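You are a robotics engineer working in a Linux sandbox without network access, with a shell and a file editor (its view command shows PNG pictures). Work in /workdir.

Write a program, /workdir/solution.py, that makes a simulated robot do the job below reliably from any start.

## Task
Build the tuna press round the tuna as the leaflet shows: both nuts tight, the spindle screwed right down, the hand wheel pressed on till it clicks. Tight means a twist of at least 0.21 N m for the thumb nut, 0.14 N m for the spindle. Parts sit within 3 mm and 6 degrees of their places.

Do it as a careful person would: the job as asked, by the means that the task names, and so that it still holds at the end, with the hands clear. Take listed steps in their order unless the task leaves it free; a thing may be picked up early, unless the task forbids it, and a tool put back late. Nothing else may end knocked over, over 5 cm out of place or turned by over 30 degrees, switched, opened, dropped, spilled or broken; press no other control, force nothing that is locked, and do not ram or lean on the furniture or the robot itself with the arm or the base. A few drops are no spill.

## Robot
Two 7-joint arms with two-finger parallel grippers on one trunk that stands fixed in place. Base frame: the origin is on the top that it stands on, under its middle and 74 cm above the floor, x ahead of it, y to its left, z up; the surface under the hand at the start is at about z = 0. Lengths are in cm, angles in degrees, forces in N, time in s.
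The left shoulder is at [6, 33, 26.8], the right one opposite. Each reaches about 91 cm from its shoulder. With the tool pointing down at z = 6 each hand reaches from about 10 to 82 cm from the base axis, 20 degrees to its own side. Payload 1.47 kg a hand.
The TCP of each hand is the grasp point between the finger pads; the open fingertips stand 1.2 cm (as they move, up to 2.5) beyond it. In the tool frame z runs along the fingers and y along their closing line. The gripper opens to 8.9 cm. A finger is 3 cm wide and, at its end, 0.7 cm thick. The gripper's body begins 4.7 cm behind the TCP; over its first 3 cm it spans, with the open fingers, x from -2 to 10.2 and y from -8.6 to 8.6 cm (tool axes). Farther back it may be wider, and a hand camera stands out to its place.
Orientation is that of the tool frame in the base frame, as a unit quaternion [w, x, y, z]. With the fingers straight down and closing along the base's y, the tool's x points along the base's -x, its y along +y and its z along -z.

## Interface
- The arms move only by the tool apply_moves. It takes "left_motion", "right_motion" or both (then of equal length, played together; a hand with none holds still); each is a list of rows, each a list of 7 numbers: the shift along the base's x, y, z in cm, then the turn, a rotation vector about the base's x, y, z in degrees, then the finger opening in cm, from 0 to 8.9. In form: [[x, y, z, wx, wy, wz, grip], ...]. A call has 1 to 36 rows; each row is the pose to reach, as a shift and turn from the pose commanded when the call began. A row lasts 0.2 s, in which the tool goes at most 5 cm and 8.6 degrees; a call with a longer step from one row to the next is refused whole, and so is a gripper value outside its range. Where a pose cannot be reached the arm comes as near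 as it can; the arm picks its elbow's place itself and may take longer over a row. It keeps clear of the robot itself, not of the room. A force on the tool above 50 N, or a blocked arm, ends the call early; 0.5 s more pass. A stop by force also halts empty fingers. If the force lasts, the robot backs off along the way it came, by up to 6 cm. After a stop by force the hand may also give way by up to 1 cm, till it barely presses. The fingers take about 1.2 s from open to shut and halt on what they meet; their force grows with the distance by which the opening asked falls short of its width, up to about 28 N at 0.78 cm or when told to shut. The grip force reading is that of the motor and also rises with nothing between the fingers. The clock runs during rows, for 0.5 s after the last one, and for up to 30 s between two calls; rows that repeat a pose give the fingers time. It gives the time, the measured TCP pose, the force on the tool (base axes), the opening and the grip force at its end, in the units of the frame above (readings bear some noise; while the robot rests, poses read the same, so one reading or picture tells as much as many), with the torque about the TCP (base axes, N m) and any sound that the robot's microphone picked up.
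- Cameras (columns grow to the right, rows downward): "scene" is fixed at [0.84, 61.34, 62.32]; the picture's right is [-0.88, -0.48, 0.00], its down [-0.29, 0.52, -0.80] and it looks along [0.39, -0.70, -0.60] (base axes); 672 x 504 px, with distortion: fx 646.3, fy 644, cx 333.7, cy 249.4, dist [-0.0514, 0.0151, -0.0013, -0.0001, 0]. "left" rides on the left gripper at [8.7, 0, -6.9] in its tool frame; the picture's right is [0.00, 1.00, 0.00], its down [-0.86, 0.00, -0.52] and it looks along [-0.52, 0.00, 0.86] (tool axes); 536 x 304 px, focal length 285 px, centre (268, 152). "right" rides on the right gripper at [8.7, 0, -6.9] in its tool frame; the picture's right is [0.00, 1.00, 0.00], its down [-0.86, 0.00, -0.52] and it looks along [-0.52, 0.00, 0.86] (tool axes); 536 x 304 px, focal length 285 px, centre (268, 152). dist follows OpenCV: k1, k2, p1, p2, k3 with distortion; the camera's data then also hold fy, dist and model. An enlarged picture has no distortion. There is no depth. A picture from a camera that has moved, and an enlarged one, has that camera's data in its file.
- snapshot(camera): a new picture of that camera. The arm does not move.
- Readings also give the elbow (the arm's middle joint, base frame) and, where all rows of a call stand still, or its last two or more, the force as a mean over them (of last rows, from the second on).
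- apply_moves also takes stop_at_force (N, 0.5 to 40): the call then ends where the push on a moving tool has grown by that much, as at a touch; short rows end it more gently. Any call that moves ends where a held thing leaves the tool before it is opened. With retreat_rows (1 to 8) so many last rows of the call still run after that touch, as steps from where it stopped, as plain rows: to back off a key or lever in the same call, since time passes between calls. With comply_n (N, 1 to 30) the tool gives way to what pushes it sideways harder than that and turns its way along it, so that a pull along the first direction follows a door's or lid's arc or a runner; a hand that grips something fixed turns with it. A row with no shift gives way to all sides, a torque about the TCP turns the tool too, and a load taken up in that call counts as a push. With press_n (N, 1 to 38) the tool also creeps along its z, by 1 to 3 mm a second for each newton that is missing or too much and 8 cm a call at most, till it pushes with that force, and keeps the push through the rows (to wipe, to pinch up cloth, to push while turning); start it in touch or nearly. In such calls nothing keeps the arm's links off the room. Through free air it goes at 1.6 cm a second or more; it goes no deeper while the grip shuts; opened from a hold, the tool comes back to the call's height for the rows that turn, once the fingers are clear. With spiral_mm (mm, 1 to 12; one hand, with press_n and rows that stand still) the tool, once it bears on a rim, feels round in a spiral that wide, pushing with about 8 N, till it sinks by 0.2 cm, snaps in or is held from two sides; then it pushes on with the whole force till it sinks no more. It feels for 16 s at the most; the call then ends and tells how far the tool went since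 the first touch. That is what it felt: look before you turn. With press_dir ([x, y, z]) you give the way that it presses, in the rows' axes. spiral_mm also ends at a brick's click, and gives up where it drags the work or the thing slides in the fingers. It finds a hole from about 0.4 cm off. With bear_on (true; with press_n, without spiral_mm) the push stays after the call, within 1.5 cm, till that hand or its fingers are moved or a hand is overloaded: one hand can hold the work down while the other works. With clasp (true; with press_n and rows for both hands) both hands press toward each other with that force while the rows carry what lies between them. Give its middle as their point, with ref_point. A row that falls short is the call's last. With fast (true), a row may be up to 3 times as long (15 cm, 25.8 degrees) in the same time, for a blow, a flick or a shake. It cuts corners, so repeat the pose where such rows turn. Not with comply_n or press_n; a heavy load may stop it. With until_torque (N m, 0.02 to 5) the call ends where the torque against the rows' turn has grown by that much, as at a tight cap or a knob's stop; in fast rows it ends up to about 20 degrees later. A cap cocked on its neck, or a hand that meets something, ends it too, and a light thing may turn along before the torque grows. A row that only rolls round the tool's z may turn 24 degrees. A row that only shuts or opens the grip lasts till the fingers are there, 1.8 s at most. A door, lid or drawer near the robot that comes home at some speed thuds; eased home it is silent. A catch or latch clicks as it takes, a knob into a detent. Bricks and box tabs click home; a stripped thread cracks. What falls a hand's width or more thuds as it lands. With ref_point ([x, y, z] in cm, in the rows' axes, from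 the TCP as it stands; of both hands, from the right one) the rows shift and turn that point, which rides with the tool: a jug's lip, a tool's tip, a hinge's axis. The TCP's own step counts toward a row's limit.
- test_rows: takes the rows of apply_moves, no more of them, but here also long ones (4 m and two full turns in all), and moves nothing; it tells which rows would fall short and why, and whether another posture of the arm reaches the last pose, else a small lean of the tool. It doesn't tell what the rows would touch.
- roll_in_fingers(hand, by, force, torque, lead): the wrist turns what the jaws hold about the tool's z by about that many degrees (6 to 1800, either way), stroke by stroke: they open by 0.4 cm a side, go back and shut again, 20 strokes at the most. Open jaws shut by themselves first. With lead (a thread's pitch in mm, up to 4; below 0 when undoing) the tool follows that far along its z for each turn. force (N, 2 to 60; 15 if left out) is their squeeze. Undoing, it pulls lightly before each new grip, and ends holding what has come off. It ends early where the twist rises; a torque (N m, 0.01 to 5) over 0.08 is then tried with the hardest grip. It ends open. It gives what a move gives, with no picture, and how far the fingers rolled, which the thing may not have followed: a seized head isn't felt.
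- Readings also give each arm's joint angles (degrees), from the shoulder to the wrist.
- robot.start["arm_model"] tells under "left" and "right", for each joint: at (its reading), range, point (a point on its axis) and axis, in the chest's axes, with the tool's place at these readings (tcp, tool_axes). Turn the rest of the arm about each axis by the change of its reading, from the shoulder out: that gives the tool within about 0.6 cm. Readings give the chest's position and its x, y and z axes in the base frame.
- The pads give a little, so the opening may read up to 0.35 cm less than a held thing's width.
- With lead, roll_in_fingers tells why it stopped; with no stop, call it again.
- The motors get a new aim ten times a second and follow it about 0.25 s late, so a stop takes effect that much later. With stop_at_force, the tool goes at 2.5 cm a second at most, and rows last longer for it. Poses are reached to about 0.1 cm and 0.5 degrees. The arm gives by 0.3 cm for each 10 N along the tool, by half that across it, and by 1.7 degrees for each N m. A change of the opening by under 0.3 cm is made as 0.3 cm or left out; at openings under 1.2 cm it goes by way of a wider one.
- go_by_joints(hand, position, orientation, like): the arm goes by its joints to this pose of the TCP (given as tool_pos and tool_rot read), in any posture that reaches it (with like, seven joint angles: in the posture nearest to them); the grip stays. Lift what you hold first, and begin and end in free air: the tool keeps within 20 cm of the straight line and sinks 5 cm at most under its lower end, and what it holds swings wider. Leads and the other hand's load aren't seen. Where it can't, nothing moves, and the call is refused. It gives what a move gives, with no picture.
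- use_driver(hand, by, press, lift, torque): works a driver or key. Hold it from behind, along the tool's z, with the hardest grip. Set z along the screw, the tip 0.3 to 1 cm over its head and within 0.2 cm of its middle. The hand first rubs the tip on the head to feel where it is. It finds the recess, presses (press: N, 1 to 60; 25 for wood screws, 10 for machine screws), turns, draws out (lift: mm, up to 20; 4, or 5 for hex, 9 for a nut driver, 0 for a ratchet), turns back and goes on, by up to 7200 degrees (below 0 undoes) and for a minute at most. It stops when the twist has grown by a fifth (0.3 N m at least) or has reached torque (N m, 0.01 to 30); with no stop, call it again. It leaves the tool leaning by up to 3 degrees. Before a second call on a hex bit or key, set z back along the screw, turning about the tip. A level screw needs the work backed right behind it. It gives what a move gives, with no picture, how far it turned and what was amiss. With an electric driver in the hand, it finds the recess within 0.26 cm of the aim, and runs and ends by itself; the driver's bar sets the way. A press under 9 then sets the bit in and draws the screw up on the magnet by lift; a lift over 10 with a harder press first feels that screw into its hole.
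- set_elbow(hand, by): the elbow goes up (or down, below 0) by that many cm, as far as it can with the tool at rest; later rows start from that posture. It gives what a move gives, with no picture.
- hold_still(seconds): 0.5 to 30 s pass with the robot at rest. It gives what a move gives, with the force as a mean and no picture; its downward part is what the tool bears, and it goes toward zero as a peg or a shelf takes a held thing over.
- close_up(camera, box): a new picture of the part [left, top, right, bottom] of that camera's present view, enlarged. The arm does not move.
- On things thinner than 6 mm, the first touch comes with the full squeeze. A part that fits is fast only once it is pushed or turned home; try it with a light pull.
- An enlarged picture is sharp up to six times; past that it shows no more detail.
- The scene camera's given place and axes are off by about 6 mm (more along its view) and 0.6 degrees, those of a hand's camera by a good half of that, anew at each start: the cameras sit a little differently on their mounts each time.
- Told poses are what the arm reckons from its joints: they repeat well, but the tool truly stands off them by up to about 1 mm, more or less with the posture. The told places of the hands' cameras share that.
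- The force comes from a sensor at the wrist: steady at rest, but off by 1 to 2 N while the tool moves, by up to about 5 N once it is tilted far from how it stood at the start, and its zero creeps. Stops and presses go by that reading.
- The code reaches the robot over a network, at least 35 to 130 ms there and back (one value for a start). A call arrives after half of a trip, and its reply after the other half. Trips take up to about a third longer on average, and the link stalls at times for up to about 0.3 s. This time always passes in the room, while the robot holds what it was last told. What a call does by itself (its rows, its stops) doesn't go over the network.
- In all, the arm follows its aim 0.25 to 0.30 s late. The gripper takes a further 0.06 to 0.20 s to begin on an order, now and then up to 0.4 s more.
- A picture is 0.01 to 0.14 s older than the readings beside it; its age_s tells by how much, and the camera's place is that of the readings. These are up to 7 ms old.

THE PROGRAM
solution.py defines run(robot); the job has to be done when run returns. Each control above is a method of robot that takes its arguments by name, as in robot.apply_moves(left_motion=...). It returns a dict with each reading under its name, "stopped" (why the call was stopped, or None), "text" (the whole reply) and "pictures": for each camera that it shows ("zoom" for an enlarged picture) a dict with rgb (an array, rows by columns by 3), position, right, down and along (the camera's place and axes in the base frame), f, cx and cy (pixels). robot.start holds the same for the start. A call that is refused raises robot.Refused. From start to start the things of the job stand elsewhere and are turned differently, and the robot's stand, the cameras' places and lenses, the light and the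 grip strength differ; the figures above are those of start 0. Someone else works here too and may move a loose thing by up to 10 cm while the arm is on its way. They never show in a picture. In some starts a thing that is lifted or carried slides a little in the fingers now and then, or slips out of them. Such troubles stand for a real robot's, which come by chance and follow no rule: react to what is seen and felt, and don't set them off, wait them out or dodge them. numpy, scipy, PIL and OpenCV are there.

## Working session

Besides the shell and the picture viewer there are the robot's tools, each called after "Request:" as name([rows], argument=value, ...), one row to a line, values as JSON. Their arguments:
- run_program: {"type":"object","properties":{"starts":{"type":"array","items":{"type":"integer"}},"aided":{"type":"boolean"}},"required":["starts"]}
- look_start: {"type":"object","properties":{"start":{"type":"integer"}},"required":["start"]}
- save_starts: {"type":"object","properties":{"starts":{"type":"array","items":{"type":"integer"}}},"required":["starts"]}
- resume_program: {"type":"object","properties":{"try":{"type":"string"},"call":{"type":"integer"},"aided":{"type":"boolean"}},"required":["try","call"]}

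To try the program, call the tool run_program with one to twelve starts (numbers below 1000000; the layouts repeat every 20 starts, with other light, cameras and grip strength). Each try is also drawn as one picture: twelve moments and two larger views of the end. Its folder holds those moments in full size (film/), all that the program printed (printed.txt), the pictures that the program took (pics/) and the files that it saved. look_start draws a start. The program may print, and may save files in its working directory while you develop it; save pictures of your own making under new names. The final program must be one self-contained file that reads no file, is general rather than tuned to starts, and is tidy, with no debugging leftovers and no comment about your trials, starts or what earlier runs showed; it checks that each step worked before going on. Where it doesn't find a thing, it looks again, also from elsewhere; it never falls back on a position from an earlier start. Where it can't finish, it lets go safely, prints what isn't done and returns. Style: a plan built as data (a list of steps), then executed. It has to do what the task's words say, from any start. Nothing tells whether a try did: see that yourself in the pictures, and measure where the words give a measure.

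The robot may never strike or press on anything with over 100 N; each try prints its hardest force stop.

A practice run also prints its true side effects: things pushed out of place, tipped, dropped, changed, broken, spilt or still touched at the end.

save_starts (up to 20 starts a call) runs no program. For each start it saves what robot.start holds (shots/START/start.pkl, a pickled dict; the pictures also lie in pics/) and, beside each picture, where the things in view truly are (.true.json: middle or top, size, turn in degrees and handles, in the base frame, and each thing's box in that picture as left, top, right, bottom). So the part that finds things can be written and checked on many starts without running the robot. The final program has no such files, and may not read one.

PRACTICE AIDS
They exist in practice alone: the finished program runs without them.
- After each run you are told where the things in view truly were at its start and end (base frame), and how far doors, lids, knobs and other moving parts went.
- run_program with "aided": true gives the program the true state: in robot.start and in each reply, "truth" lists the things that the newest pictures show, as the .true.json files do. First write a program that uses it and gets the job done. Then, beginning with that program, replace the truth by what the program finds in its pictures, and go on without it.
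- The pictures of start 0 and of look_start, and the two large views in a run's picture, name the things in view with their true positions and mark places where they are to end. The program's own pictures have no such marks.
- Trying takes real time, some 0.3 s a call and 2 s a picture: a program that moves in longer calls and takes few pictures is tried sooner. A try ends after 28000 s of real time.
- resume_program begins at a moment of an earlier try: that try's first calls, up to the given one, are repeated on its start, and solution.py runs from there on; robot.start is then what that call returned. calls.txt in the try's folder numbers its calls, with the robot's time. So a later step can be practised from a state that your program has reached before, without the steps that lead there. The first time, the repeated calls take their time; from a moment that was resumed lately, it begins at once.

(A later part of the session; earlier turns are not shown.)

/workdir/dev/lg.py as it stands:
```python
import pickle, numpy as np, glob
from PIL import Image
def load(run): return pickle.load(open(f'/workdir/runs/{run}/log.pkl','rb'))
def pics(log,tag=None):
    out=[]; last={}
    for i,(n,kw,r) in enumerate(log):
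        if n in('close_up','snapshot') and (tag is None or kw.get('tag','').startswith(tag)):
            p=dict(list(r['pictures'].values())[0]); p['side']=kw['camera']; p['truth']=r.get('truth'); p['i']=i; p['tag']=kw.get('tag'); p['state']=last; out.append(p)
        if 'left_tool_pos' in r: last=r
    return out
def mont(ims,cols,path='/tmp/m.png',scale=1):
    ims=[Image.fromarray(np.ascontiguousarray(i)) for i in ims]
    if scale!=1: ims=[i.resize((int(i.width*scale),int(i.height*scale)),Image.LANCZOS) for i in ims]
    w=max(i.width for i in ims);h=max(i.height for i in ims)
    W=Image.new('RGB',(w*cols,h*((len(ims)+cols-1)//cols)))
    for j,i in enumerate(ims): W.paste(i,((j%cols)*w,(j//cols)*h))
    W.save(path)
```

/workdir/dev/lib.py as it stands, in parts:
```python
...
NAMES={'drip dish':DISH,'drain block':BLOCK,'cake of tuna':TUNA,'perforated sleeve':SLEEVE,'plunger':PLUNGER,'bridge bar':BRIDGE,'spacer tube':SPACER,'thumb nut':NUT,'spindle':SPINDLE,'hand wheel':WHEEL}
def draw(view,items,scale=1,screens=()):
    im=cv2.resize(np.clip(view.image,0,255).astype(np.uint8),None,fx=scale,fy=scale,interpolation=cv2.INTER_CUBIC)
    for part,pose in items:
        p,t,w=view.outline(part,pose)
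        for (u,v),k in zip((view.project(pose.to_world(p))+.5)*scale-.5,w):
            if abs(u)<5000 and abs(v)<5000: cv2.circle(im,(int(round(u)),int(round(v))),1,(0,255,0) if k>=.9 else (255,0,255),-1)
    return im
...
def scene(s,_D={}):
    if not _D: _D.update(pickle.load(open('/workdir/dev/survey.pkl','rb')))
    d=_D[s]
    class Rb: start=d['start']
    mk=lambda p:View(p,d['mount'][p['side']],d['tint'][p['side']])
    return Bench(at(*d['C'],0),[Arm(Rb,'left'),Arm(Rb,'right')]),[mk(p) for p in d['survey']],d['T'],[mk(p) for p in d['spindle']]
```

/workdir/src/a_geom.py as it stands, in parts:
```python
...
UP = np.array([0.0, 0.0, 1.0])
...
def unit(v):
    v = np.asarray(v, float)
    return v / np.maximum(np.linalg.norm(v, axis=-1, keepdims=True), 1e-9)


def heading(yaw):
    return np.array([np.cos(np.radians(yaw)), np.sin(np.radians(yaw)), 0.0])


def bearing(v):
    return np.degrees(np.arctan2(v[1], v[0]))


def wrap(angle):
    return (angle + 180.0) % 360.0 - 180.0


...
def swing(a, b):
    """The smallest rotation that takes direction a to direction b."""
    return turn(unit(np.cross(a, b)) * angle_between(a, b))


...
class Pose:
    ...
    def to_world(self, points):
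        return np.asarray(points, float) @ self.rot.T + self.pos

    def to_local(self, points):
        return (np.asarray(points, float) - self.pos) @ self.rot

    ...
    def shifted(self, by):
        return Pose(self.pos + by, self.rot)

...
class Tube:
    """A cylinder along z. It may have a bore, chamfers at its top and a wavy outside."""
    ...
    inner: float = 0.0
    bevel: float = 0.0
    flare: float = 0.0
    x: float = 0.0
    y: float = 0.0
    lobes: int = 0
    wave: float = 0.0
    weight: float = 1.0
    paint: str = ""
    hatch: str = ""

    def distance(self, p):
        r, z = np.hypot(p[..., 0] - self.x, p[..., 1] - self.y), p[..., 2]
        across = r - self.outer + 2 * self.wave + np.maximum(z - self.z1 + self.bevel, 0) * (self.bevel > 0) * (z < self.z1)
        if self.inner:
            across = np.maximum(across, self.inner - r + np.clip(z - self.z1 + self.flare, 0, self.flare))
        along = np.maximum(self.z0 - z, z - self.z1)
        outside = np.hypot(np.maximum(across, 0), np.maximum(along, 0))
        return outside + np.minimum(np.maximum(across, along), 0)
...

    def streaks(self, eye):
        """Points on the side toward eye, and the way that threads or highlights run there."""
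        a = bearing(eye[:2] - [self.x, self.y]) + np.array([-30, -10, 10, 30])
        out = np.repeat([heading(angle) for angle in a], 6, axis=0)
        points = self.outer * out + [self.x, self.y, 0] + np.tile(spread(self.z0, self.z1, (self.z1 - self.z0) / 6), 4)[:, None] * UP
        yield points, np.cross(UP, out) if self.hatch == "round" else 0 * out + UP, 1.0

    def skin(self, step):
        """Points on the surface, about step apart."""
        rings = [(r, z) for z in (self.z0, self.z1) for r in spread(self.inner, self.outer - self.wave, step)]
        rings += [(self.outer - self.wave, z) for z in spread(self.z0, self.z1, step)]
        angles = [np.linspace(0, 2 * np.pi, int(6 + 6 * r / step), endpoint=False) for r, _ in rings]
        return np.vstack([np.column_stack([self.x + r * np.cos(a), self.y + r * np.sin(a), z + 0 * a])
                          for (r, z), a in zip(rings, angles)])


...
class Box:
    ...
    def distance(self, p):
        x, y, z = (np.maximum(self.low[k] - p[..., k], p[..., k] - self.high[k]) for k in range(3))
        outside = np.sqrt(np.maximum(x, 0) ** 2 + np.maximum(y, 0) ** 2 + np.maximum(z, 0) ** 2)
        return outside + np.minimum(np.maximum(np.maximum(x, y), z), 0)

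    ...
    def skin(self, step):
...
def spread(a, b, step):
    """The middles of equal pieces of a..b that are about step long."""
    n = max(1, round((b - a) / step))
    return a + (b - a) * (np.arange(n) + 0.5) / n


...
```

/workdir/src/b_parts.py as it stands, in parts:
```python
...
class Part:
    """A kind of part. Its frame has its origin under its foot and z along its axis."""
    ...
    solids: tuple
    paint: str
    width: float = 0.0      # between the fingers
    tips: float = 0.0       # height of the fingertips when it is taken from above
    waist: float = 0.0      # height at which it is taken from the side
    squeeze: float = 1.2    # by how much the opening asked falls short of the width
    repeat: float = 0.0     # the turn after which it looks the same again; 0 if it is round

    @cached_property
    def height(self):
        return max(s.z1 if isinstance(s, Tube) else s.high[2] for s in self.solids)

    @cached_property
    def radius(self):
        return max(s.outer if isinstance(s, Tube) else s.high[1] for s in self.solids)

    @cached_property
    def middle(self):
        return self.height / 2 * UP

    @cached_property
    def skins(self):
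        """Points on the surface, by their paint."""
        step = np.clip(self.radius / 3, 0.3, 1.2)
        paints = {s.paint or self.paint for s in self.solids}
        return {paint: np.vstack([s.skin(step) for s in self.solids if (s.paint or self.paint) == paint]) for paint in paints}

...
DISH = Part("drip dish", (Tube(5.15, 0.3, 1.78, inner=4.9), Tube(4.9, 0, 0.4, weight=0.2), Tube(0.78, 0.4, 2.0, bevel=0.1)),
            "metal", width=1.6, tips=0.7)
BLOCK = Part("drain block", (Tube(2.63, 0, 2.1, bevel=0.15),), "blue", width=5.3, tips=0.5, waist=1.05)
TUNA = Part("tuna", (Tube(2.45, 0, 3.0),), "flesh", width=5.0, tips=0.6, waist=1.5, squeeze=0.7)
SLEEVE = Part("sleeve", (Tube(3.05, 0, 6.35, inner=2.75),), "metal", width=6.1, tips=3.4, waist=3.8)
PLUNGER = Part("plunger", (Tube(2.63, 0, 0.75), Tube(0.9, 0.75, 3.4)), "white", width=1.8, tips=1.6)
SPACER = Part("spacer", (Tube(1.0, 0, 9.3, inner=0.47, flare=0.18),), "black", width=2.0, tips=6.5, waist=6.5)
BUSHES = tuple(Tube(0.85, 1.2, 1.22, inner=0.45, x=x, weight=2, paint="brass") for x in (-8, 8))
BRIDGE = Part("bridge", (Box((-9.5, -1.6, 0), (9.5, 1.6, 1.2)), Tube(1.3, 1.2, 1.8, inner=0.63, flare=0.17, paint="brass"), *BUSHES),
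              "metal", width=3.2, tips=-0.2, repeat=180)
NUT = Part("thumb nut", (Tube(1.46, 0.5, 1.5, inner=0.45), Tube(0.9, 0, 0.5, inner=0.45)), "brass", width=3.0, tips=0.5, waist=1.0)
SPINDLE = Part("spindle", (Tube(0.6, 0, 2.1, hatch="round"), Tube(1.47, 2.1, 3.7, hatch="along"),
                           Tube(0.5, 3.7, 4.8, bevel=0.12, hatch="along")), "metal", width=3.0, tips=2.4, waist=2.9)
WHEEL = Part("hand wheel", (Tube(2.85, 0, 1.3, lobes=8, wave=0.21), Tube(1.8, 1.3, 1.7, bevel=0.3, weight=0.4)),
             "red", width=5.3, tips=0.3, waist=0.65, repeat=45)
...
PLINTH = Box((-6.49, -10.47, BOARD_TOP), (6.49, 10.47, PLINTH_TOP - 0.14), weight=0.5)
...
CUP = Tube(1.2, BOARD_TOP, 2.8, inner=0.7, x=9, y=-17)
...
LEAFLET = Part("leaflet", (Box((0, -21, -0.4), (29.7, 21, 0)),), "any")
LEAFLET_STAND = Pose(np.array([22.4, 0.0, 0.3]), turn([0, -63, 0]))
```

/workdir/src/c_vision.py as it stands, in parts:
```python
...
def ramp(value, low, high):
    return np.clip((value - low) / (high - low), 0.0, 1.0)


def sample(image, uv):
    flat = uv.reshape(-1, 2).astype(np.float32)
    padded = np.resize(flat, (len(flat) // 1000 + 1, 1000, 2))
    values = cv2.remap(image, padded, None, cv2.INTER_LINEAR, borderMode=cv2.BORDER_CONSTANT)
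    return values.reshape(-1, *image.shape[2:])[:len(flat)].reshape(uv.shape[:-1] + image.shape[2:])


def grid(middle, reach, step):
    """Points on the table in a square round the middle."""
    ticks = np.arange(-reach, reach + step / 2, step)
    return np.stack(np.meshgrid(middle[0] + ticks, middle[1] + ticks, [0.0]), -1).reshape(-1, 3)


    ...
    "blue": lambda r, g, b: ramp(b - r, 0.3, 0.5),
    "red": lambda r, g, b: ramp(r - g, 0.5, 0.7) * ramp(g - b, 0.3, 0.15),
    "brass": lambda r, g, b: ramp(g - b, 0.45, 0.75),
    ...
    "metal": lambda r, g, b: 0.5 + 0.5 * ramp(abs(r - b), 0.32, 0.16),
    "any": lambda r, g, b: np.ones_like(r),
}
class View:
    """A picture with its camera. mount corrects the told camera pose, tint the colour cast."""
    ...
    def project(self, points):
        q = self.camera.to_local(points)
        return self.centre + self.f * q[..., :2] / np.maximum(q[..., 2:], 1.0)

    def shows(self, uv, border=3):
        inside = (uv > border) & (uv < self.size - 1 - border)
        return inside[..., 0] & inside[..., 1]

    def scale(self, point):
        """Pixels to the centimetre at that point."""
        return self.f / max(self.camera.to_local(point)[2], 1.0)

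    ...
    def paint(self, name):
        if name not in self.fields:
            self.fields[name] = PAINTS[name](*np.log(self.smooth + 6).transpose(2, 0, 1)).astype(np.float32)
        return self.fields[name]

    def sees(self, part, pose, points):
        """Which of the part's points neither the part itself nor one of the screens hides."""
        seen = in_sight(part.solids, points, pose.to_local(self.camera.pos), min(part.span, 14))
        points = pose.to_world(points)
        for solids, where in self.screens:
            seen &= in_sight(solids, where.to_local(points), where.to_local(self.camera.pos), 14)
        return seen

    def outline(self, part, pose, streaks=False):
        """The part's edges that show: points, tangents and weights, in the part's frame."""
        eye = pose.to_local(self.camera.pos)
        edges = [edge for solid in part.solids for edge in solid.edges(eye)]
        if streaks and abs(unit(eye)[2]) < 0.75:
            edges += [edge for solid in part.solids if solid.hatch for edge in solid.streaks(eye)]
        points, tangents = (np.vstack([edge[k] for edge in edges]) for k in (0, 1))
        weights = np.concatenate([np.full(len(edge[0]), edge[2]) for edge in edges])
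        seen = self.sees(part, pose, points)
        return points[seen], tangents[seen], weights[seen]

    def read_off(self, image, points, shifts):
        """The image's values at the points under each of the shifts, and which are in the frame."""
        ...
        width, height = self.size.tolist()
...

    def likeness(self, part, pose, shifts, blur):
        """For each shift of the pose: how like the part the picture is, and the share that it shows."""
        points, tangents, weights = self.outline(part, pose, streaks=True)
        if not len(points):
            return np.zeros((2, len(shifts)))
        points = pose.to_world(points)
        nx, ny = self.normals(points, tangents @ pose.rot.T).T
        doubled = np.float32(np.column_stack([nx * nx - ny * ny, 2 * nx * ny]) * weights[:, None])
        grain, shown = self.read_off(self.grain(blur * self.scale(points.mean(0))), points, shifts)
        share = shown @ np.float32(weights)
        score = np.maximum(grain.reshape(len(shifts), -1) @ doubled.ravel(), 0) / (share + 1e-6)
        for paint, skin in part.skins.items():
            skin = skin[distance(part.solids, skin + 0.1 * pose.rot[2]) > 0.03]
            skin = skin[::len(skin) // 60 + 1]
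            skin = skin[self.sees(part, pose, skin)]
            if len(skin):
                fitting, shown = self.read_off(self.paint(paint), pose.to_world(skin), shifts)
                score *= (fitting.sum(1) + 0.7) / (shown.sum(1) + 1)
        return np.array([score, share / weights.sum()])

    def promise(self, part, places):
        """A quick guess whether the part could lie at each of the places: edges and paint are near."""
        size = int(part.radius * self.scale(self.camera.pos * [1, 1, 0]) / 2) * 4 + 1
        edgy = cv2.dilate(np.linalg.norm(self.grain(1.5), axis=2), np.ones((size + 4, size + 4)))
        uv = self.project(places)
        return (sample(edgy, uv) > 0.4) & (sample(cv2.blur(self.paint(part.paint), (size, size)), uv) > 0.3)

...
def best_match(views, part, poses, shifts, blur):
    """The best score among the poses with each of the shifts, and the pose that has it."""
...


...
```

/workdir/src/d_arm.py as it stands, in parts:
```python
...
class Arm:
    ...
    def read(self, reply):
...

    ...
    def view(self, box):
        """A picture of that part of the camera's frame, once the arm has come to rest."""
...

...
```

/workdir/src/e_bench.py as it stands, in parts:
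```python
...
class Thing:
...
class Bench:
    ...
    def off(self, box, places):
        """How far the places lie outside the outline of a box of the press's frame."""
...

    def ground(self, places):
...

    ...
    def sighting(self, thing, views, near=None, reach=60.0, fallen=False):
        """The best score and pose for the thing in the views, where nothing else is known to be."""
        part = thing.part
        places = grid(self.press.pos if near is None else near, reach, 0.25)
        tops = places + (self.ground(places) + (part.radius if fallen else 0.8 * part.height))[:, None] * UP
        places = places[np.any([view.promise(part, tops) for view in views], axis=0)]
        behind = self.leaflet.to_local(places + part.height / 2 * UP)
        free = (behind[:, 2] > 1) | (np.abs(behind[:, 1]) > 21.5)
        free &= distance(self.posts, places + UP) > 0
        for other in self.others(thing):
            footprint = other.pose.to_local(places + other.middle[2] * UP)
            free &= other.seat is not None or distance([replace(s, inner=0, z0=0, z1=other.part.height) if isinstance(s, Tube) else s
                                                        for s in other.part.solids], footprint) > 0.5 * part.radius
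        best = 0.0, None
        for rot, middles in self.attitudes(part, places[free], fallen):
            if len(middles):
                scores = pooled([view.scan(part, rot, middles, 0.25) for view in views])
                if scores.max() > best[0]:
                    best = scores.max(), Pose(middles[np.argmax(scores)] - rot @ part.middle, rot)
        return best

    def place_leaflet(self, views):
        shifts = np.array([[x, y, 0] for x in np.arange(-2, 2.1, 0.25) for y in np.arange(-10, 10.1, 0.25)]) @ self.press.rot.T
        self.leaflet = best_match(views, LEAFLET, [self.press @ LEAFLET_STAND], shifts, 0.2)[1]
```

View /tmp/m.png

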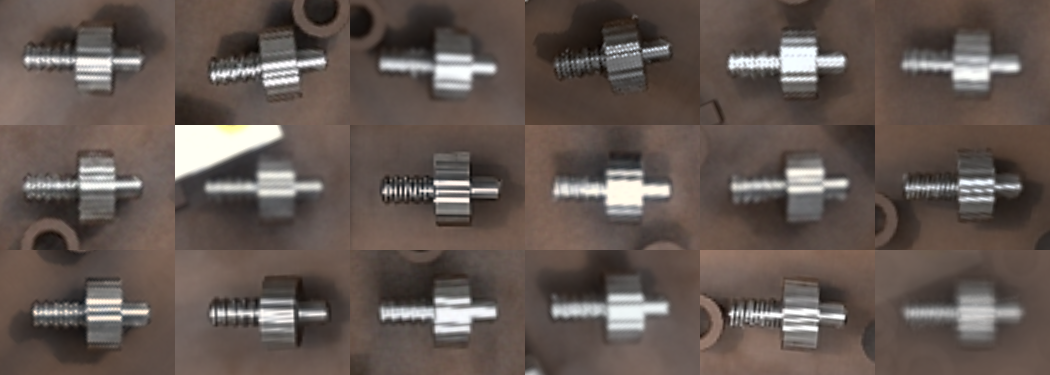

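```bash
cd /workdir && python3 - <<'EOF'
import re
p='src/a_geom.py'; s=open(p).read()
a=s.index('    def streaks(self, eye):'); b=s.index('    def skin(self, step):\n        """Points on the surface, about')
s=s[:a]+s[b:]
s=s.replace('    hatch: str = ""\n','')
open(p,'w').write(s)
p='src/b_parts.py'; s=open(p).read()
s=s.replace('''SPINDLE = Part("spindle", (Tube(0.6, 0, 2.1, hatch="round"), Tube(1.47, 2.1, 3.7, hatch="along"),
                           Tube(0.5, 3.7, 4.8, bevel=0.12, hatch="along")), "metal", width=3.0, tips=2.4, waist=2.9)''',
'''SPINDLE = Part("spindle", (Tube(0.6, 0, 2.1), Tube(1.47, 2.1, 3.65), Tube(0.5, 3.65, 4.8, bevel=0.12)),
               "metal", width=3.0, tips=2.4, waist=2.9)''')
s=s.replace('LEAFLET_STAND = Pose(np.array([22.4, 0.0, 0.3])','LEAFLET_STAND = Pose(np.array([22.4, 0.0, 0.3])')
open(p,'w').write(s)
p='src/c_vision.py'; s=open(p).read()
s=s.replace('def outline(self, part, pose, streaks=False):','def outline(self, part, pose):')
s=s.replace('''        if streaks and abs(unit(eye)[2]) < 0.75:
            edges += [edge for solid in part.solids if solid.hatch for edge in solid.streaks(eye)]
''','')
s=s.replace('''        points, tangents, weights = self.outline(part, pose, streaks=True)
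''','''        if part is SPINDLE and pose.lean > 70:
            return self.glint(part, pose, shifts)
        points, tangents, weights = self.outline(part, pose)
''')
s=s.replace('''    def promise(self''','''    def glint(self, part, pose, shifts):
        """The likeness of a polished part on its side: it shines where it faces the camera."""
        facing = unit(pose.to_local(self.camera.pos) * [1, 1, 0])
        z, w = np.stack(np.meshgrid(spread(-0.7, part.height + 0.7, 0.25), spread(-2.1, 2.1, 0.25))).reshape(2, -1)
        radius = np.max([s.outer * (s.z0 <= z) * (z < s.z1) for s in part.solids], axis=0)
        bulge = np.sqrt(np.maximum(radius ** 2 - w ** 2, 0))
        points = z[:, None] * UP + w[:, None] * np.cross(UP, facing) + bulge[:, None] * facing
        shine = (bulge / (radius + 1e-6)) ** 3
        light, shown = self.read_off(self.paint("light"), pose.to_world(points), shifts)
        score = light @ np.float32(unit(shine - shine.mean())) / np.sqrt(len(z) * (light.var(1) + 0.01))
        return np.array([np.maximum(score, 0) ** 2, shown.all(1)])

    def promise(self''')
s=s.replace('''    "any": lambda r, g, b: np.ones_like(r),''','''    "light": lambda r, g, b: (g + b) / 2,
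    "any": lambda r, g, b: np.ones_like(r),''')
open(p,'w').write(s)
EOF
cd dev && cat > t6.py <<'EOF'
from lib import *
import time,sys
out={}; B=pickle.load(open('bear.pkl','rb'))
for s in range(int(sys.argv[1]),20,2):
    b,vs,T,_=scene(s); t0=time.time(); b.place_leaflet(vs)
    lf=[t['centre'] for t in T if 'leaflet' in t['name']][0]; out.setdefault('leaflet',[]).append(str((b.leaflet.pos[:2]-lf[:2]).round(1)))
    inv={v:k for k,v in NAMES.items()}
    for part in (BRIDGE,DISH,BLOCK,TUNA,SLEEVE,PLUNGER,WHEEL,NUT,NUT,SPACER,SPACER,SPINDLE):
        th=Thing(part); sc,th.pose=b.sighting(th,vs); b.things.append(th)
        t=min([t for t in T if t['name']==inv[part]],key=lambda t:np.linalg.norm(t['centre']-th.middle)); e=np.linalg.norm(t['centre']-th.middle)
        bad=e>.6 or abs(th.pose.lean-t['tilt'])>10 or (t['tilt']==90 and abs(wrap(bearing(th.pose.axis)-B[s]))>20)
        out.setdefault(part.name,[]).append(f"{int(100*sc)}"+(f"!{s}:{e:.1f}" if bad else ''))
    out.setdefault('t',[]).append(f'{time.time()-t0:.0f}')
    for part in (BRIDGE,SPACER,SPINDLE,NUT,SLEEVE,PLUNGER): out.setdefault('false '+part.name,[]).append(str(int(100*b.sighting(Thing(part),vs)[0])))
for n,a in out.items(): print(n,' '.join(a))
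EOF
export OMP_NUM_THREADS=1; (python3 t6.py 0 > /tmp/a.txt 2>&1 &  python3 t6.py 1 > /tmp/b.txt 2>&1; wait); cat /tmp/a.txt; echo; cat /tmp/b.txt
```

```text
leaflet [-10.9   0.3] [-11.6  -0.2] [-11.4  -0.1] [-11.8   0.1] [-11.6  -0.2] [-11.6   0. ] [-11.6   0. ] [-11.8   0.2] [-11.6   0. ] [-11.3  -0.3]
bridge 30 28 34 19 17 17 22 32 31 25
drip dish 74 75 78 72 65 79 73 73 75 69
drain block 39 43 48 69 54!8:0.7 59 70 44 48 46
tuna 60 58 67 59 56 65 43 54 59 57
sleeve 79 60 74 60 72 71 81 68 80 78
plunger 72 78 71 68 56 69 63 70 78 65
hand wheel 60 43 60 45 58 52 42 60 57 60
thumb nut 78 58 56 55 58 52 68 60 76 43 71 56 75 65 68 62!14:0.2 69 61 69 64
spacer 95 77 58 56!2:0.9 65 59 89 57 58 50 67 59 55 34 63 57 59 53 68 61
spindle 30!0:10.5 34 27!4:23.5 66 76 26!10:28.5 47 40 34!16:24.0 49
t 17 21 19 17 17 16 15 14 14 12
false bridge 6 6 8 4 6 6 7 7 5 4
false spacer 33 34 25 24 24 37 25 44 30 37
false spindle 26 26 27 26 29 26 31 25 25 25
false thumb nut 0 0 0 0 0 0 0 0 0 0
false sleeve 27 27 29 32 28 28 29 28 25 27
false plunger 25 22 28 24 27 25 27 27 24 27

Traceback (most recent call last):
  File "/workdir/dev/t6.py", line 10, in <module>
    t=min([t for t in T if t['name']==inv[part]],key=lambda t:np.linalg.norm(t['centre']-th.middle)); e=np.linalg.norm(t['centre']-th.middle)
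  File "/workdir/dev/t6.py", line 10, in <lambda>
    t=min([t for t in T if t['name']==inv[part]],key=lambda t:np.linalg.norm(t['centre']-th.middle)); e=np.linalg.norm(t['centre']-th.middle)
                                                                                         ^^^^^^^^^
  File "/workdir/src/e_bench.py", line 16, in middle
    return self.pose.to_world(self.part.middle)
           ^^^^^^^^^^^^^^^^^^
AttributeError: 'NoneType' object has no attribute 'to_world'
```

```bash
cd /workdir/dev && cat > t10.py <<'EOF'
from lib import *
B=pickle.load(open('bear.pkl','rb'))
for s in B:
    b,vs,T,_=scene(s); t=[t for t in T if t['name']=='spindle'][0]; c=np.array(t['centre'])
    P=[Pose(c-swing(UP,heading(y))@SPINDLE.middle,swing(UP,heading(y))) for y in range(B[s]-16,B[s]+17,4)]
    sc,p=best_match(vs,SPINDLE,P,grid([0,0],.5,.1),.15)
    per=[v.likeness(SPINDLE,p,np.zeros((1,3)),.15)[:,0].round(2).tolist() for v in vs]
    pr=[bool(v.promise(SPINDLE,c[None]*[1,1,0]+(1.2+.8*4.8)*UP)[0]) for v in vs]
    print(s,round(sc,2),wrap(bearing(p.axis)-B[s]).round(),(p.to_world(SPINDLE.middle)-c).round(2),[x[0] for x in per if x[1]],sum(pr))
b,vs,T,_=scene(2); print([t for t in T if 'leaflet' in t['name']], b.press.pos)
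EOF
OMP_NUM_THREADS=1 python3 t10.py
```

```text
0 0.29 -0.0 [-0.1  0.3  0. ] [0.28999999165534973] 2
2 0.35 -8.0 [0.3 0.2 0. ] [0.3400000035762787] 1
3 0.49 4.0 [-0.1  0.2  0. ] [0.49000000953674316] 1
4 0.28 -12.0 [0.1 0.1 0. ] [0.2800000011920929] 1
6 0.73 0.0 [0. 0. 0.] [0.7300000190734863] 1
7 0.67 0.0 [-0.1  0.1  0. ] [0.6700000166893005] 1
9 0.33 0.0 [0.3 0.1 0. ] [0.33000001311302185] 1
10 0.11 -4.0 [0.  0.2 0. ] [0.10999999940395355] 1
11 0.27 0.0 [0.1 0.  0. ] [0.27000001072883606] 1
12 0.64 0.0 [0.  0.1 0. ] [0.6399999856948853] 1
13 0.61 0.0 [0.  0.2 0. ] [0.6100000143051147] 1
14 0.41 -4.0 [0.  0.1 0. ] [0.4099999964237213] 1
15 0.45 0.0 [-0.1  0.2  0. ] [0.44999998807907104] 1
16 0.28 0.0 [ 0.2 -0.1  0. ] [0.2800000011920929] 2
17 0.59 0.0 [0.  0.1 0. ] [0.5899999737739563] 1
18 0.6 0.0 [0. 0. 0.] [0.6000000238418579] 2
19 0.39 0.0 [0.1 0.  0. ] [0.38999998569488525] 1
[{'name': 'tuna press leaflet', 'centre': [63.0, -3.0, 13.3], 'size': [42.0, 19.3, 26.5], 'yaw': -90.0, 'tilt': 0, 'foot_top_z': [0.0, 26.5]}] [31. -3.  0.]
```

```bash
cd /workdir/dev && cat > t11.py <<'EOF'
from lib import *
ims=[]
for s,k in((2,2),(7,1),(13,2),(6,2)):
    b,vs,T,_=scene(s); lf=[t for t in T if 'leaflet' in t['name']][0]
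    P=(b.press@LEAFLET_STAND); P=P.shifted([0,lf['centre'][1]-P.pos[1],0]); print(s,np.array(lf['centre'])-b.press.pos,lf['size'],lf['yaw'])
    ims.append(draw(vs[k],[(LEAFLET,P)],1.2))
mont(ims,2)
EOF
OMP_NUM_THREADS=1 python3 t11.py
```

```text
2 [32.   0.  13.3] [42.0, 19.3, 26.5] -90.0
7 [31.6  1.1 13.3] [42.0, 19.3, 26.5] -90.0
13 [32.   0.  13.3] [42.0, 19.3, 26.5] -90.0
6 [32.2 -0.1 13.3] [42.0, 19.3, 26.5] -90.0
```

View /tmp/m.png

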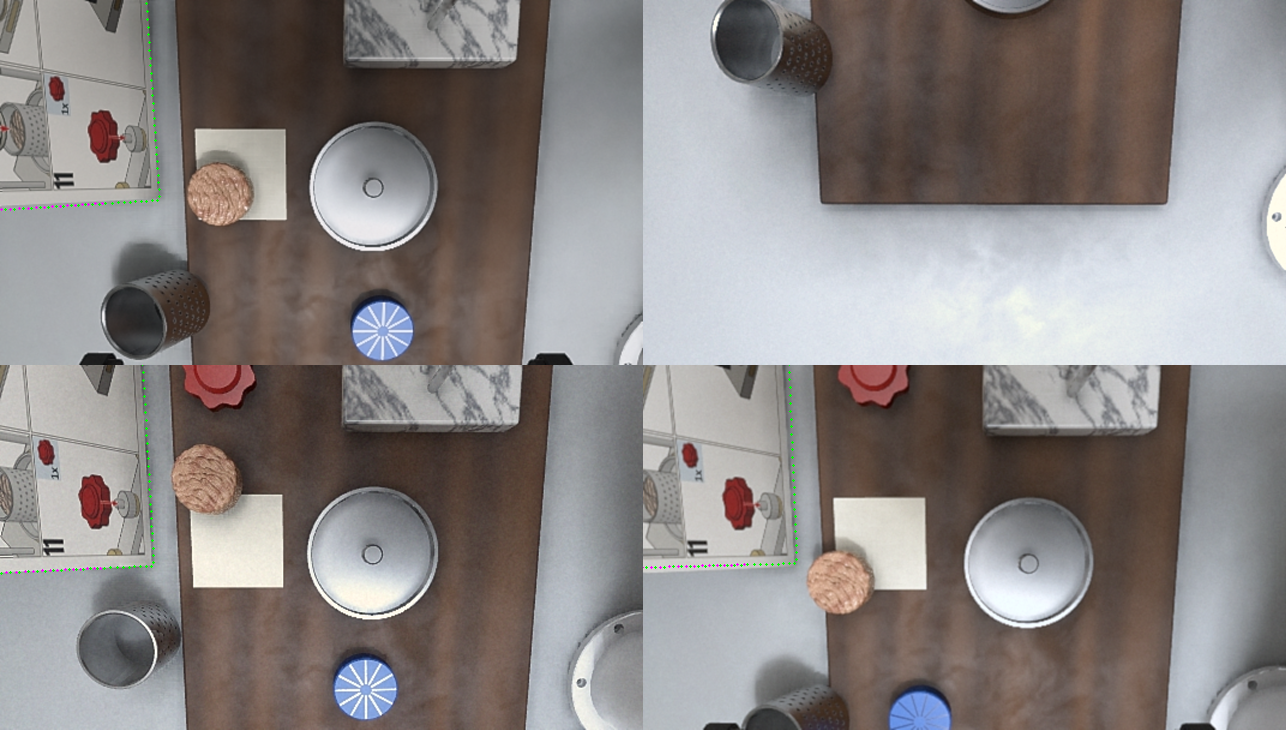

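```bash
cd /workdir && python3 - <<'EOF'
p='src/e_bench.py'; s=open(p).read()
a=s.index('        shifts = np.array([[x, y, 0] for x in np.arange(-2')
s=s[:a]+'''        shifts = np.arange(-10, 10.1, 0.25)[:, None] * self.press.rot[:, 1]
        self.leaflet = best_match(views, LEAFLET, [self.press @ LEAFLET_STAND], shifts, 0.2)[1]
'''
open(p,'w').write(s)
EOF
cd dev && cat > t12.py <<'EOF'
from lib import *
import itertools
B=pickle.load(open('bear.pkl','rb'))
def mk(up,pw,floor,bl,halo):
    def glint(self, part, pose, shifts):
        facing = unit((unit(pose.to_local(self.camera.pos))+up*pose.rot[2]) * [1, 1, 0])
        z, w = np.stack(np.meshgrid(spread(-0.7, part.height + 0.7, 0.25), spread(-halo, halo, 0.25))).reshape(2, -1)
        radius = np.max([s.outer * (s.z0 <= z) * (z < s.z1) for s in part.solids], axis=0)
        bulge = np.sqrt(np.maximum(radius ** 2 - w ** 2, 0))
        points = z[:, None] * UP + w[:, None] * np.cross(UP, facing) + bulge[:, None] * facing
        shine = (bulge / (radius + 1e-6)) ** pw
        if ('L',bl) not in self.fields: self.fields['L',bl]=cv2.GaussianBlur(self.paint('light'),(0,0),bl*10)
        light, shown = self.read_off(self.fields['L',bl], pose.to_world(points), shifts)
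        if floor: light=np.maximum(light,np.median(light,axis=1,keepdims=True))
        score = light @ np.float32(unit(shine - shine.mean())) / np.sqrt(len(z) * (light.var(1) + 0.004))
        return np.array([np.maximum(score, 0) ** 2, shown.all(1)])
    return glint
S={s:scene(s) for s in B}
for cfg in [(0,3,0,.01,2.1),(0,3,0,.15,2.1),(0,3,1,.15,2.1),(1,3,1,.15,2.1),(3,3,1,.15,2.1),(1,2,1,.15,2.1),(1,5,1,.15,2.1),(1,3,1,.15,1.6),(1,3,1,.1,1.6)]:
    View.glint=mk(*cfg); r=[]
    for s in B:
        b,vs,T,_=S[s]; t=[t for t in T if t['name']=='spindle'][0]; c=np.array(t['centre'])
        vs=[v for v in vs if v.shows(v.project(c))]
        P=[Pose(c-swing(UP,heading(y))@SPINDLE.middle,swing(UP,heading(y))) for y in range(B[s]-12,B[s]+13,4)]
        r.append(int(100*best_match(vs,SPINDLE,P,grid([0,0],.5,.1),.15)[0]))
    print(cfg,r)
EOF
OMP_NUM_THREADS=1 python3 t12.py
```

```text
(0, 3, 0, 0.01, 2.1) [30, 35, 50, 29, 75, 70, 35, 11, 28, 66, 63, 43, 47, 29, 61, 62, 42]
(0, 3, 0, 0.15, 2.1) [30, 39, 51, 30, 78, 73, 38, 10, 32, 68, 65, 47, 49, 29, 62, 61, 47]
(0, 3, 1, 0.15, 2.1) [43, 61, 72, 49, 82, 77, 55, 9, 41, 79, 75, 57, 65, 43, 76, 75, 57]
(1, 3, 1, 0.15, 2.1) [45, 62, 72, 49, 82, 77, 56, 12, 40, 79, 75, 57, 65, 43, 76, 76, 57]
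(3, 3, 1, 0.15, 2.1) [46, 62, 72, 50, 82, 77, 56, 13, 39, 79, 75, 57, 64, 43, 77, 77, 57]
(1, 2, 1, 0.15, 2.1) [40, 56, 66, 44, 77, 73, 50, 11, 36, 73, 70, 51, 60, 37, 70, 71, 51]
(1, 5, 1, 0.15, 2.1) [51, 69, 78, 55, 86, 81, 62, 12, 45, 84, 78, 64, 69, 51, 82, 80, 62]
(1, 3, 1, 0.15, 1.6) [46, 64, 73, 52, 82, 77, 56, 32, 44, 79, 75, 61, 64, 45, 77, 78, 62]
(1, 3, 1, 0.1, 1.6) [47, 62, 73, 53, 82, 77, 55, 30, 48, 79, 74, 60, 64, 46, 76, 79, 61]
```

```bash
cd /workdir/dev && python3 - <<'EOF'
s=open('t12.py').read()
s=s.replace("if floor: light=np.maximum(light,np.median(light,axis=1,keepdims=True))","light=np.clip(light-np.median(light,axis=1,keepdims=True),0,floor)")
s=s[:s.index('for cfg in')]+"for cfg in [(0,5,3,.01,1.6),(0,5,1,.01,1.6),(0,5,.7,.01,1.6),(0,7,.7,.01,1.6),(0,7,.7,.1,1.6),(0,9,.7,.1,1.6),(0,7,.5,.1,1.6),(0,7,1,.1,1.6)]:"+s[s.index("\n    View.glint"):]
open('t12.py','w').write(s)
EOF
OMP_NUM_THREADS=1 python3 t12.py
```

```text
(0, 5, 3, 0.01, 1.6) [53, 64, 78, 60, 85, 79, 60, 29, 55, 83, 76, 66, 69, 57, 81, 81, 63]
(0, 5, 1, 0.01, 1.6) [53, 64, 78, 60, 85, 80, 60, 31, 55, 83, 76, 66, 69, 57, 81, 81, 63]
(0, 5, 0.7, 0.01, 1.6) [52, 66, 77, 62, 81, 79, 61, 38, 55, 81, 77, 66, 69, 58, 80, 79, 64]
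(0, 7, 0.7, 0.01, 1.6) [55, 69, 78, 65, 77, 78, 64, 40, 60, 80, 77, 69, 71, 61, 80, 77, 67]
(0, 7, 0.7, 0.1, 1.6) [55, 73, 79, 63, 78, 80, 64, 41, 58, 83, 79, 73, 72, 59, 83, 78, 69]
(0, 9, 0.7, 0.1, 1.6) [57, 74, 78, 65, 73, 78, 65, 42, 61, 80, 78, 74, 72, 63, 81, 75, 69]
(0, 7, 0.5, 0.1, 1.6) [53, 71, 75, 60, 71, 73, 64, 41, 55, 75, 72, 68, 68, 55, 78, 71, 65]
(0, 7, 1, 0.1, 1.6) [56, 71, 81, 62, 85, 82, 64, 32, 58, 85, 79, 72, 72, 59, 85, 82, 69]
```

```bash
cd /workdir && python3 - <<'EOF'
p='src/c_vision.py'; s=open(p).read()
s=s.replace("spread(-2.1, 2.1, 0.25)","spread(-1.6, 1.6, 0.25)").replace("(radius + 1e-6)) ** 3","(radius + 1e-6)) ** 6")
s=s.replace("""        score = light @ np.float32(unit(shine - shine.mean())) / np.sqrt(len(z) * (light.var(1) + 0.01))""","""        light = np.clip(light - np.median(light, axis=1, keepdims=True), 0, 0.7)
        score = light @ np.float32(unit(shine - shine.mean())) / np.sqrt(len(z) * (light.var(1) + 0.004))""")
s=s.replace('''        uv = self.project(places)
        return (sample(edgy, uv) > 0.4) & (sample(cv2.blur(self.paint(part.paint), (size, size)), uv) > 0.3)''','''        painted = cv2.dilate(cv2.blur(self.paint(part.paint), (size // 2, size // 2)), np.ones((size, size)))
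        uv = self.project(places)
        return (sample(edgy, uv) > 0.4) & (sample(painted, uv) > 0.4)''')
open(p,'w').write(s)
p='src/e_bench.py'; s=open(p).read()
s=s.replace("""        tops = places + (self.ground(places) + (part.radius if fallen else 0.8 * part.height))[:, None] * UP
        places = places[np.any([view.promise(part, tops) for view in views], axis=0)]""","""        middles = places + (self.ground(places) + min(part.height, 4 * part.radius) / 2)[:, None] * UP
        places = places[np.any([view.promise(part, middles) for view in views], axis=0)]""")
open(p,'w').write(s)
p='dev/t6.py'; s=open(p).read()
s=s.replace("b.things.append(th)\n","b.things.append(th)\n        if th.pose is None: out.setdefault(part.name,[]).append(f'NONE{s}'); continue\n")
s=s.replace("    for part in (BRIDGE,SPACER,SPINDLE,NUT,SLEEVE,PLUNGER): out.setdefault('false '+part.name,[]).append(str(int(100*b.sighting(Thing(part),vs)[0])))","""    for part in (SPACER,SPINDLE):
        sc,p=b.sighting(Thing(part),vs); out.setdefault('false '+part.name,[]).append(str(int(100*sc))+(str(b.press.to_local(p.pos).round().astype(int)) if sc>.33 else ''))""")
s=s.replace("out.setdefault('leaflet',[]).append(str((b.leaflet.pos[:2]-lf[:2]).round(1)))","out.setdefault('leaflet',[]).append(str((b.leaflet.pos[1]-lf[1]).round(1)))")
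open(p,'w').write(s)
EOF
cd dev; export OMP_NUM_THREADS=1; (python3 t6.py 0 > /tmp/a.txt 2>&1 &  python3 t6.py 1 > /tmp/b.txt 2>&1; wait); cat /tmp/a.txt; echo; cat /tmp/b.txt
```

```text
leaflet 0.1 -0.2 0.2 0.1 -0.5 0.0 0.0 0.0 0.0 -0.3
bridge 30 28 34 19 17 17 22 32 31 25
drip dish 74 75 78 72 65 79 73 73 75 69
drain block 39 44 48 69 54!8:0.7 59 70 44 48 46
tuna 58 56 66 58 56 65 43 55 59 57
sleeve 79 60 74 60 72 71 81 68 79 78
plunger 72 78 71 68 56 69 63 71 78 65
hand wheel 60 43 60 45 57 52 42 60 57 60
thumb nut 78 56 56 55 58 52 68 60 76 43 71 56 75 65 68 62!14:0.2 68 61 69 64
spacer 95 78 56 55!2:0.9 65 59 87 54 56 50 67 58 55 34 63 57 59 52 68 60
spindle 47 66 58 73 76 33!10:1.0 53 67 38 58
t 16 16 15 15 15 14 15 15 16 15
false spacer 33[10 18  1] 35[  9 -17   1] 25 31 35[ 30 -23   0] 35[ 7 32  1] 25 43[ 8 -6  1] 32 37[ 30 -24   0]
false spindle 35[ 6 -8  6] 33[ 6 -8  6] 31 33[ 6 -8  6] 34[ 6 -8  6] 32 34[ 6 -8  6] 33[ 6 -8  6] 34[-10  -2   0] 33[ 6 -8  6]

leaflet -0.2 -0.2 0.2 0.4 0.0 0.0 0.0 0.0 0.0 -0.0
bridge 41 34 30 12!7:8.1 8!9:7.6 13 28 29 27 7!19:19.4
drip dish 78 74 74 70 71 68 76 72 78 71
drain block 36 36 45 60 41 70 52 48 72 49
tuna 63 57 59 63 65 66 57 67 57 60
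sleeve 60 49!3:0.7 71 54 79 80 68 65 78 81
plunger 69 68 67 71 70 73 71 68 68 65
hand wheel 58 53 64 12!7:0.7 21!9:0.6 46 46 57 40 38
thumb nut 69 56 62 57 72 55 54 48 59 47 67 58 66 63 79 64 77 73 66 6!19:27.1
spacer 61 57 58 52 57 52 65 59 74 59 59 52 81 64 63 44 62 58 45 39
spindle 74 72 68 62 58 36 49 54 72 51!19:15.2
t 20 17 16 16 15 17 15 16 19 17
false spacer 29 49[ 30 -22   0] 35[ 30 -23   0] 28 27 29 35[  9 -17   1] 32 32 21
false spindle 34[ 6 -8  6] 42[18 19  3] 54[18 15  3] 48[ 16 -34   1] 50[ 16 -34   1] 34[ 6 -8  6] 35[ 6 -8  6] 31 35[ 6 -8  6] 50[ 16 -18   1]
```

```bash
cd /workdir/dev && cat > t13.py <<'EOF'
from lib import *
ims=[]
def crop(v,c,cm,field=None,out=200):
    u=v.project(np.array(c)); r=int(cm*v.scale(c))
    src=np.clip(v.image,0,255).astype(np.uint8) if field is None else np.dstack([(255*v.paint(field)).astype(np.uint8)]*3)
    return cv2.resize(cv2.getRectSubPix(src,(2*r,2*r),tuple(map(float,u))),(out,out),interpolation=cv2.INTER_CUBIC)
for s,name,cm,f in((7,'bridge bar',10,'brass'),(9,'bridge bar',10,'brass'),(19,'bridge bar',10,'brass'),(8,'bridge bar',10,'brass'),(7,'hand wheel',4,'red'),(9,'hand wheel',4,'red'),(1,'drain block',4,'blue'),(12,'spacer tube',6,'black'),(19,'spacer tube',6,'black')):
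    b,vs,T,_=scene(s); t=[t for t in T if t['name']==name][0]; c=np.array(t['centre'])
    v=min(vs,key=lambda v:np.linalg.norm(v.project(c)-v.size/2)); ims+=[crop(v,c,cm),crop(v,c,cm,f)]
    if name=='hand wheel' or name=='drain block': print(s,sample(v.smooth,v.project(c+[[1,0,.8],[0,1,.8],[2.2,0,.4],[-2.2,0,.4]])).round())
    if name=='bridge bar': print(s,sample(v.smooth,v.project(c+[[1,0,.9],[0,1,.9],[.65,8,.3],[.65,-8,.3],[0,4,.3]])).round())
mont(ims,6)
EOF
OMP_NUM_THREADS=1 python3 t13.py
```

```text
7 [[251. 216. 103.]
 [150. 130.  61.]
 [253. 252. 217.]
 [  0.   0.   0.]
 [254. 258. 253.]]
9 [[255. 241. 133.]
 [230. 228. 156.]
 [232. 222. 140.]
 [  0.   0.   0.]
 [256. 256. 252.]]
19 [[254. 254. 229.]
 [254. 254. 243.]
 [253. 253. 237.]
 [  0.   0.   0.]
 [254. 254. 255.]]
8 [[256. 226. 101.]
 [188. 174. 115.]
 [149. 136.  67.]
 [  0.   0.   0.]
 [258. 256. 250.]]
7 [[230. 122. 123.]
 [236. 131. 133.]
 [148.  88.  85.]
 [221. 124. 126.]]
9 [[187.  87.  86.]
 [184.  89.  90.]
 [183.  80.  79.]
 [165.  93.  94.]]
1 [[ 55.  84. 143.]
 [ 48.  75. 131.]
 [ 52.  77. 130.]
 [ 41.  73. 137.]]
```

View /tmp/m.png

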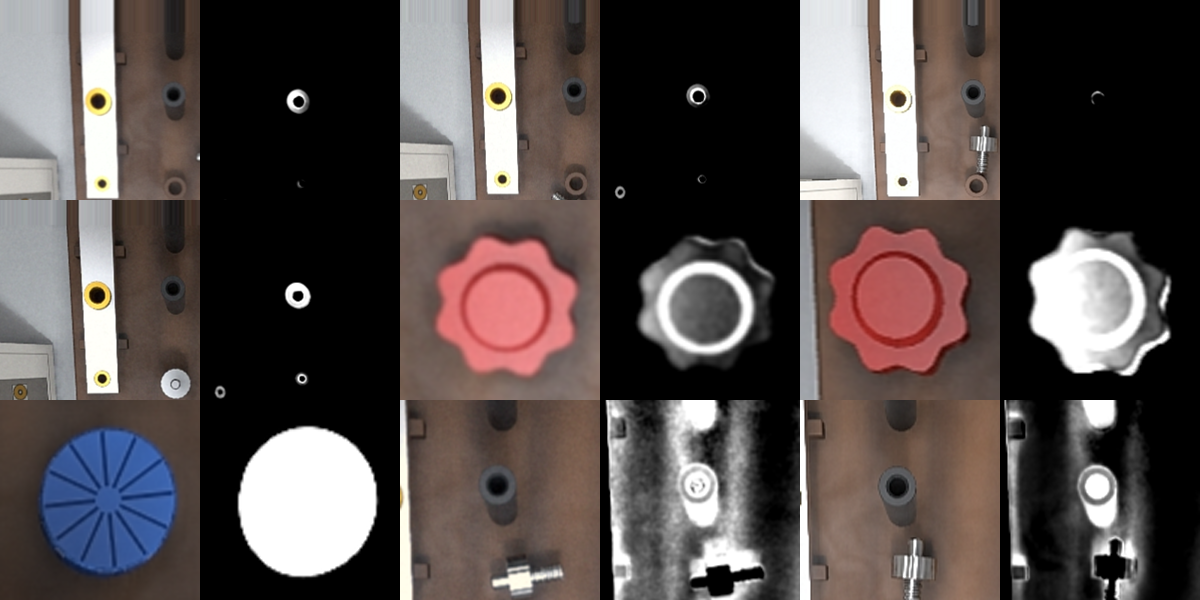

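```bash
cd /workdir && python3 - <<'EOF'
p='src/c_vision.py'; s=open(p).read()
s=s.replace('"red": lambda r, g, b: ramp(r - g, 0.5, 0.7) * ramp(g - b, 0.3, 0.15),','"red": lambda r, g, b: ramp(r - g - 1.5 * np.maximum(g - b, 0), 0.25, 0.45),')
s=s.replace('''        for paint, skin in part.skins.items():
            skin = skin[distance(part.solids, skin + 0.1 * pose.rot[2]) > 0.03]
            skin = skin[::len(skin) // 60 + 1]
            skin = skin[self.sees(part, pose, skin)]
            if len(skin):
                fitting, shown = self.read_off(self.paint(paint), pose.to_world(skin), shifts)
                score *= (fitting.sum(1) + 0.7) / (shown.sum(1) + 1)
''','''        skin = part.skin[distance(part.solids, part.skin + 0.1 * pose.rot[2]) > 0.03]
        skin = skin[::len(skin) // 60 + 1]
        skin = skin[self.sees(part, pose, skin)]
        if len(skin):
            fitting, shown = self.read_off(self.paint(part.paint), pose.to_world(skin), shifts)
            score *= (fitting.sum(1) + 0.7) / (shown.sum(1) + 1)
''')
open(p,'w').write(s)
p='src/a_geom.py'; s=open(p).read()
s=s.replace('    paint: str = ""\n','')
open(p,'w').write(s)
p='src/b_parts.py'; s=open(p).read()
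a=s.index('    @cached_property\n    def skins'); b=s.index('    @cached_property\n    def span')
s=s[:a]+'''    @cached_property
    def skin(self):
        return np.vstack([s.skin(np.clip(self.radius / 3, 0.3, 1.2)) for s in self.solids])

'''+s[b:]
s=s.replace(', paint="brass"','')
open(p,'w').write(s)
p='src/e_bench.py'; s=open(p).read()
s=s.replace("(np.abs(behind[:, 1]) > 21.5)","(np.abs(behind[:, 1]) > 21 + part.height / 2)")
s=s.replace("""        free &= distance(self.posts, places + UP) > 0
""","""        free &= distance(self.posts, places + UP) > 0
        free &= fallen | (self.off(PLINTH, places) > part.radius / 2)
        free &= (part is SPINDLE) | (np.linalg.norm(self.press.to_local(places) - [CUP.x, CUP.y, 0], axis=1) > CUP.outer)
""")
open(p,'w').write(s)
p='dev/t6.py'; s=open(p).read()
s=s.replace("for part in (SPACER,SPINDLE):","for part in (SPACER,SPINDLE,BRIDGE,WHEEL):").replace("sc>.33","sc>.3")
open(p,'w').write(s)
EOF
cd dev; export OMP_NUM_THREADS=1; (python3 t6.py 0 > /tmp/a.txt 2>&1 &  python3 t6.py 1 > /tmp/b.txt 2>&1; wait); cat /tmp/a.txt /tmp/b.txt | grep -E "bridge|wheel|spacer|spindle|nut|^t |Err|line"
```

```text
bridge 68 63 69 70 62 67 68 71 70 68
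hand wheel 71 61 77 69 73 72 74 72 71 67
thumb nut 78 56 56 55 58 52 68 60 76 43 71 56 75 65 68 62!14:0.2 68 61 69 64
spacer 95 78 56 55!2:0.9 65 59 87 54 56 50 63 58 55 34 63 57 60 52 68 60
spindle 47 66 58 73 76 33!10:1.0 53 67 40 58
t 15 16 15 15 15 15 16 15 14 14
false spacer 34[10 18  1] 25 25 31[  7 -25   1] 24 35[ 7 32  1] 24 40[ 8 -6  1] 30[ 8 -5  1] 24
false spindle 30[  9 -22   1] 32[15 23  3] 30[12 19  3] 24 28 24 31[-11  36   0] 26 34[-10  -2   0] 27
false bridge 20 20 20 18 20 19 19 20 21 20
false hand wheel 2 2 1 1 1 2 2 2 1 1
bridge 73 73 66 64 64 68 68 60 72 66
hand wheel 67 54 68 56 59 76 76 72 71 79
thumb nut 69 56 62 57 72 55 54 48 59 47 67 58 66 63 79 64 77 73 66 55
spacer 61 57 58 52 57 52 65 59 74 59 59 52 81 64 63 44 62 58 47 41
spindle 74 72 68 62 59 36 49 54 74 51
t 16 16 16 15 15 16 16 16 16 16
false spacer 25 22 20 28 27 29 19 31[ 11 -24   1] 22 21
false spindle 31[18 19  3] 42[18 19  3] 54[18 15  3] 31[18 19  3] 27 28 26 26 26 23
false bridge 21 21 20 19 20 20 19 20 21 19
false hand wheel 2 1 1 1 1 2 1 2 1 2
```

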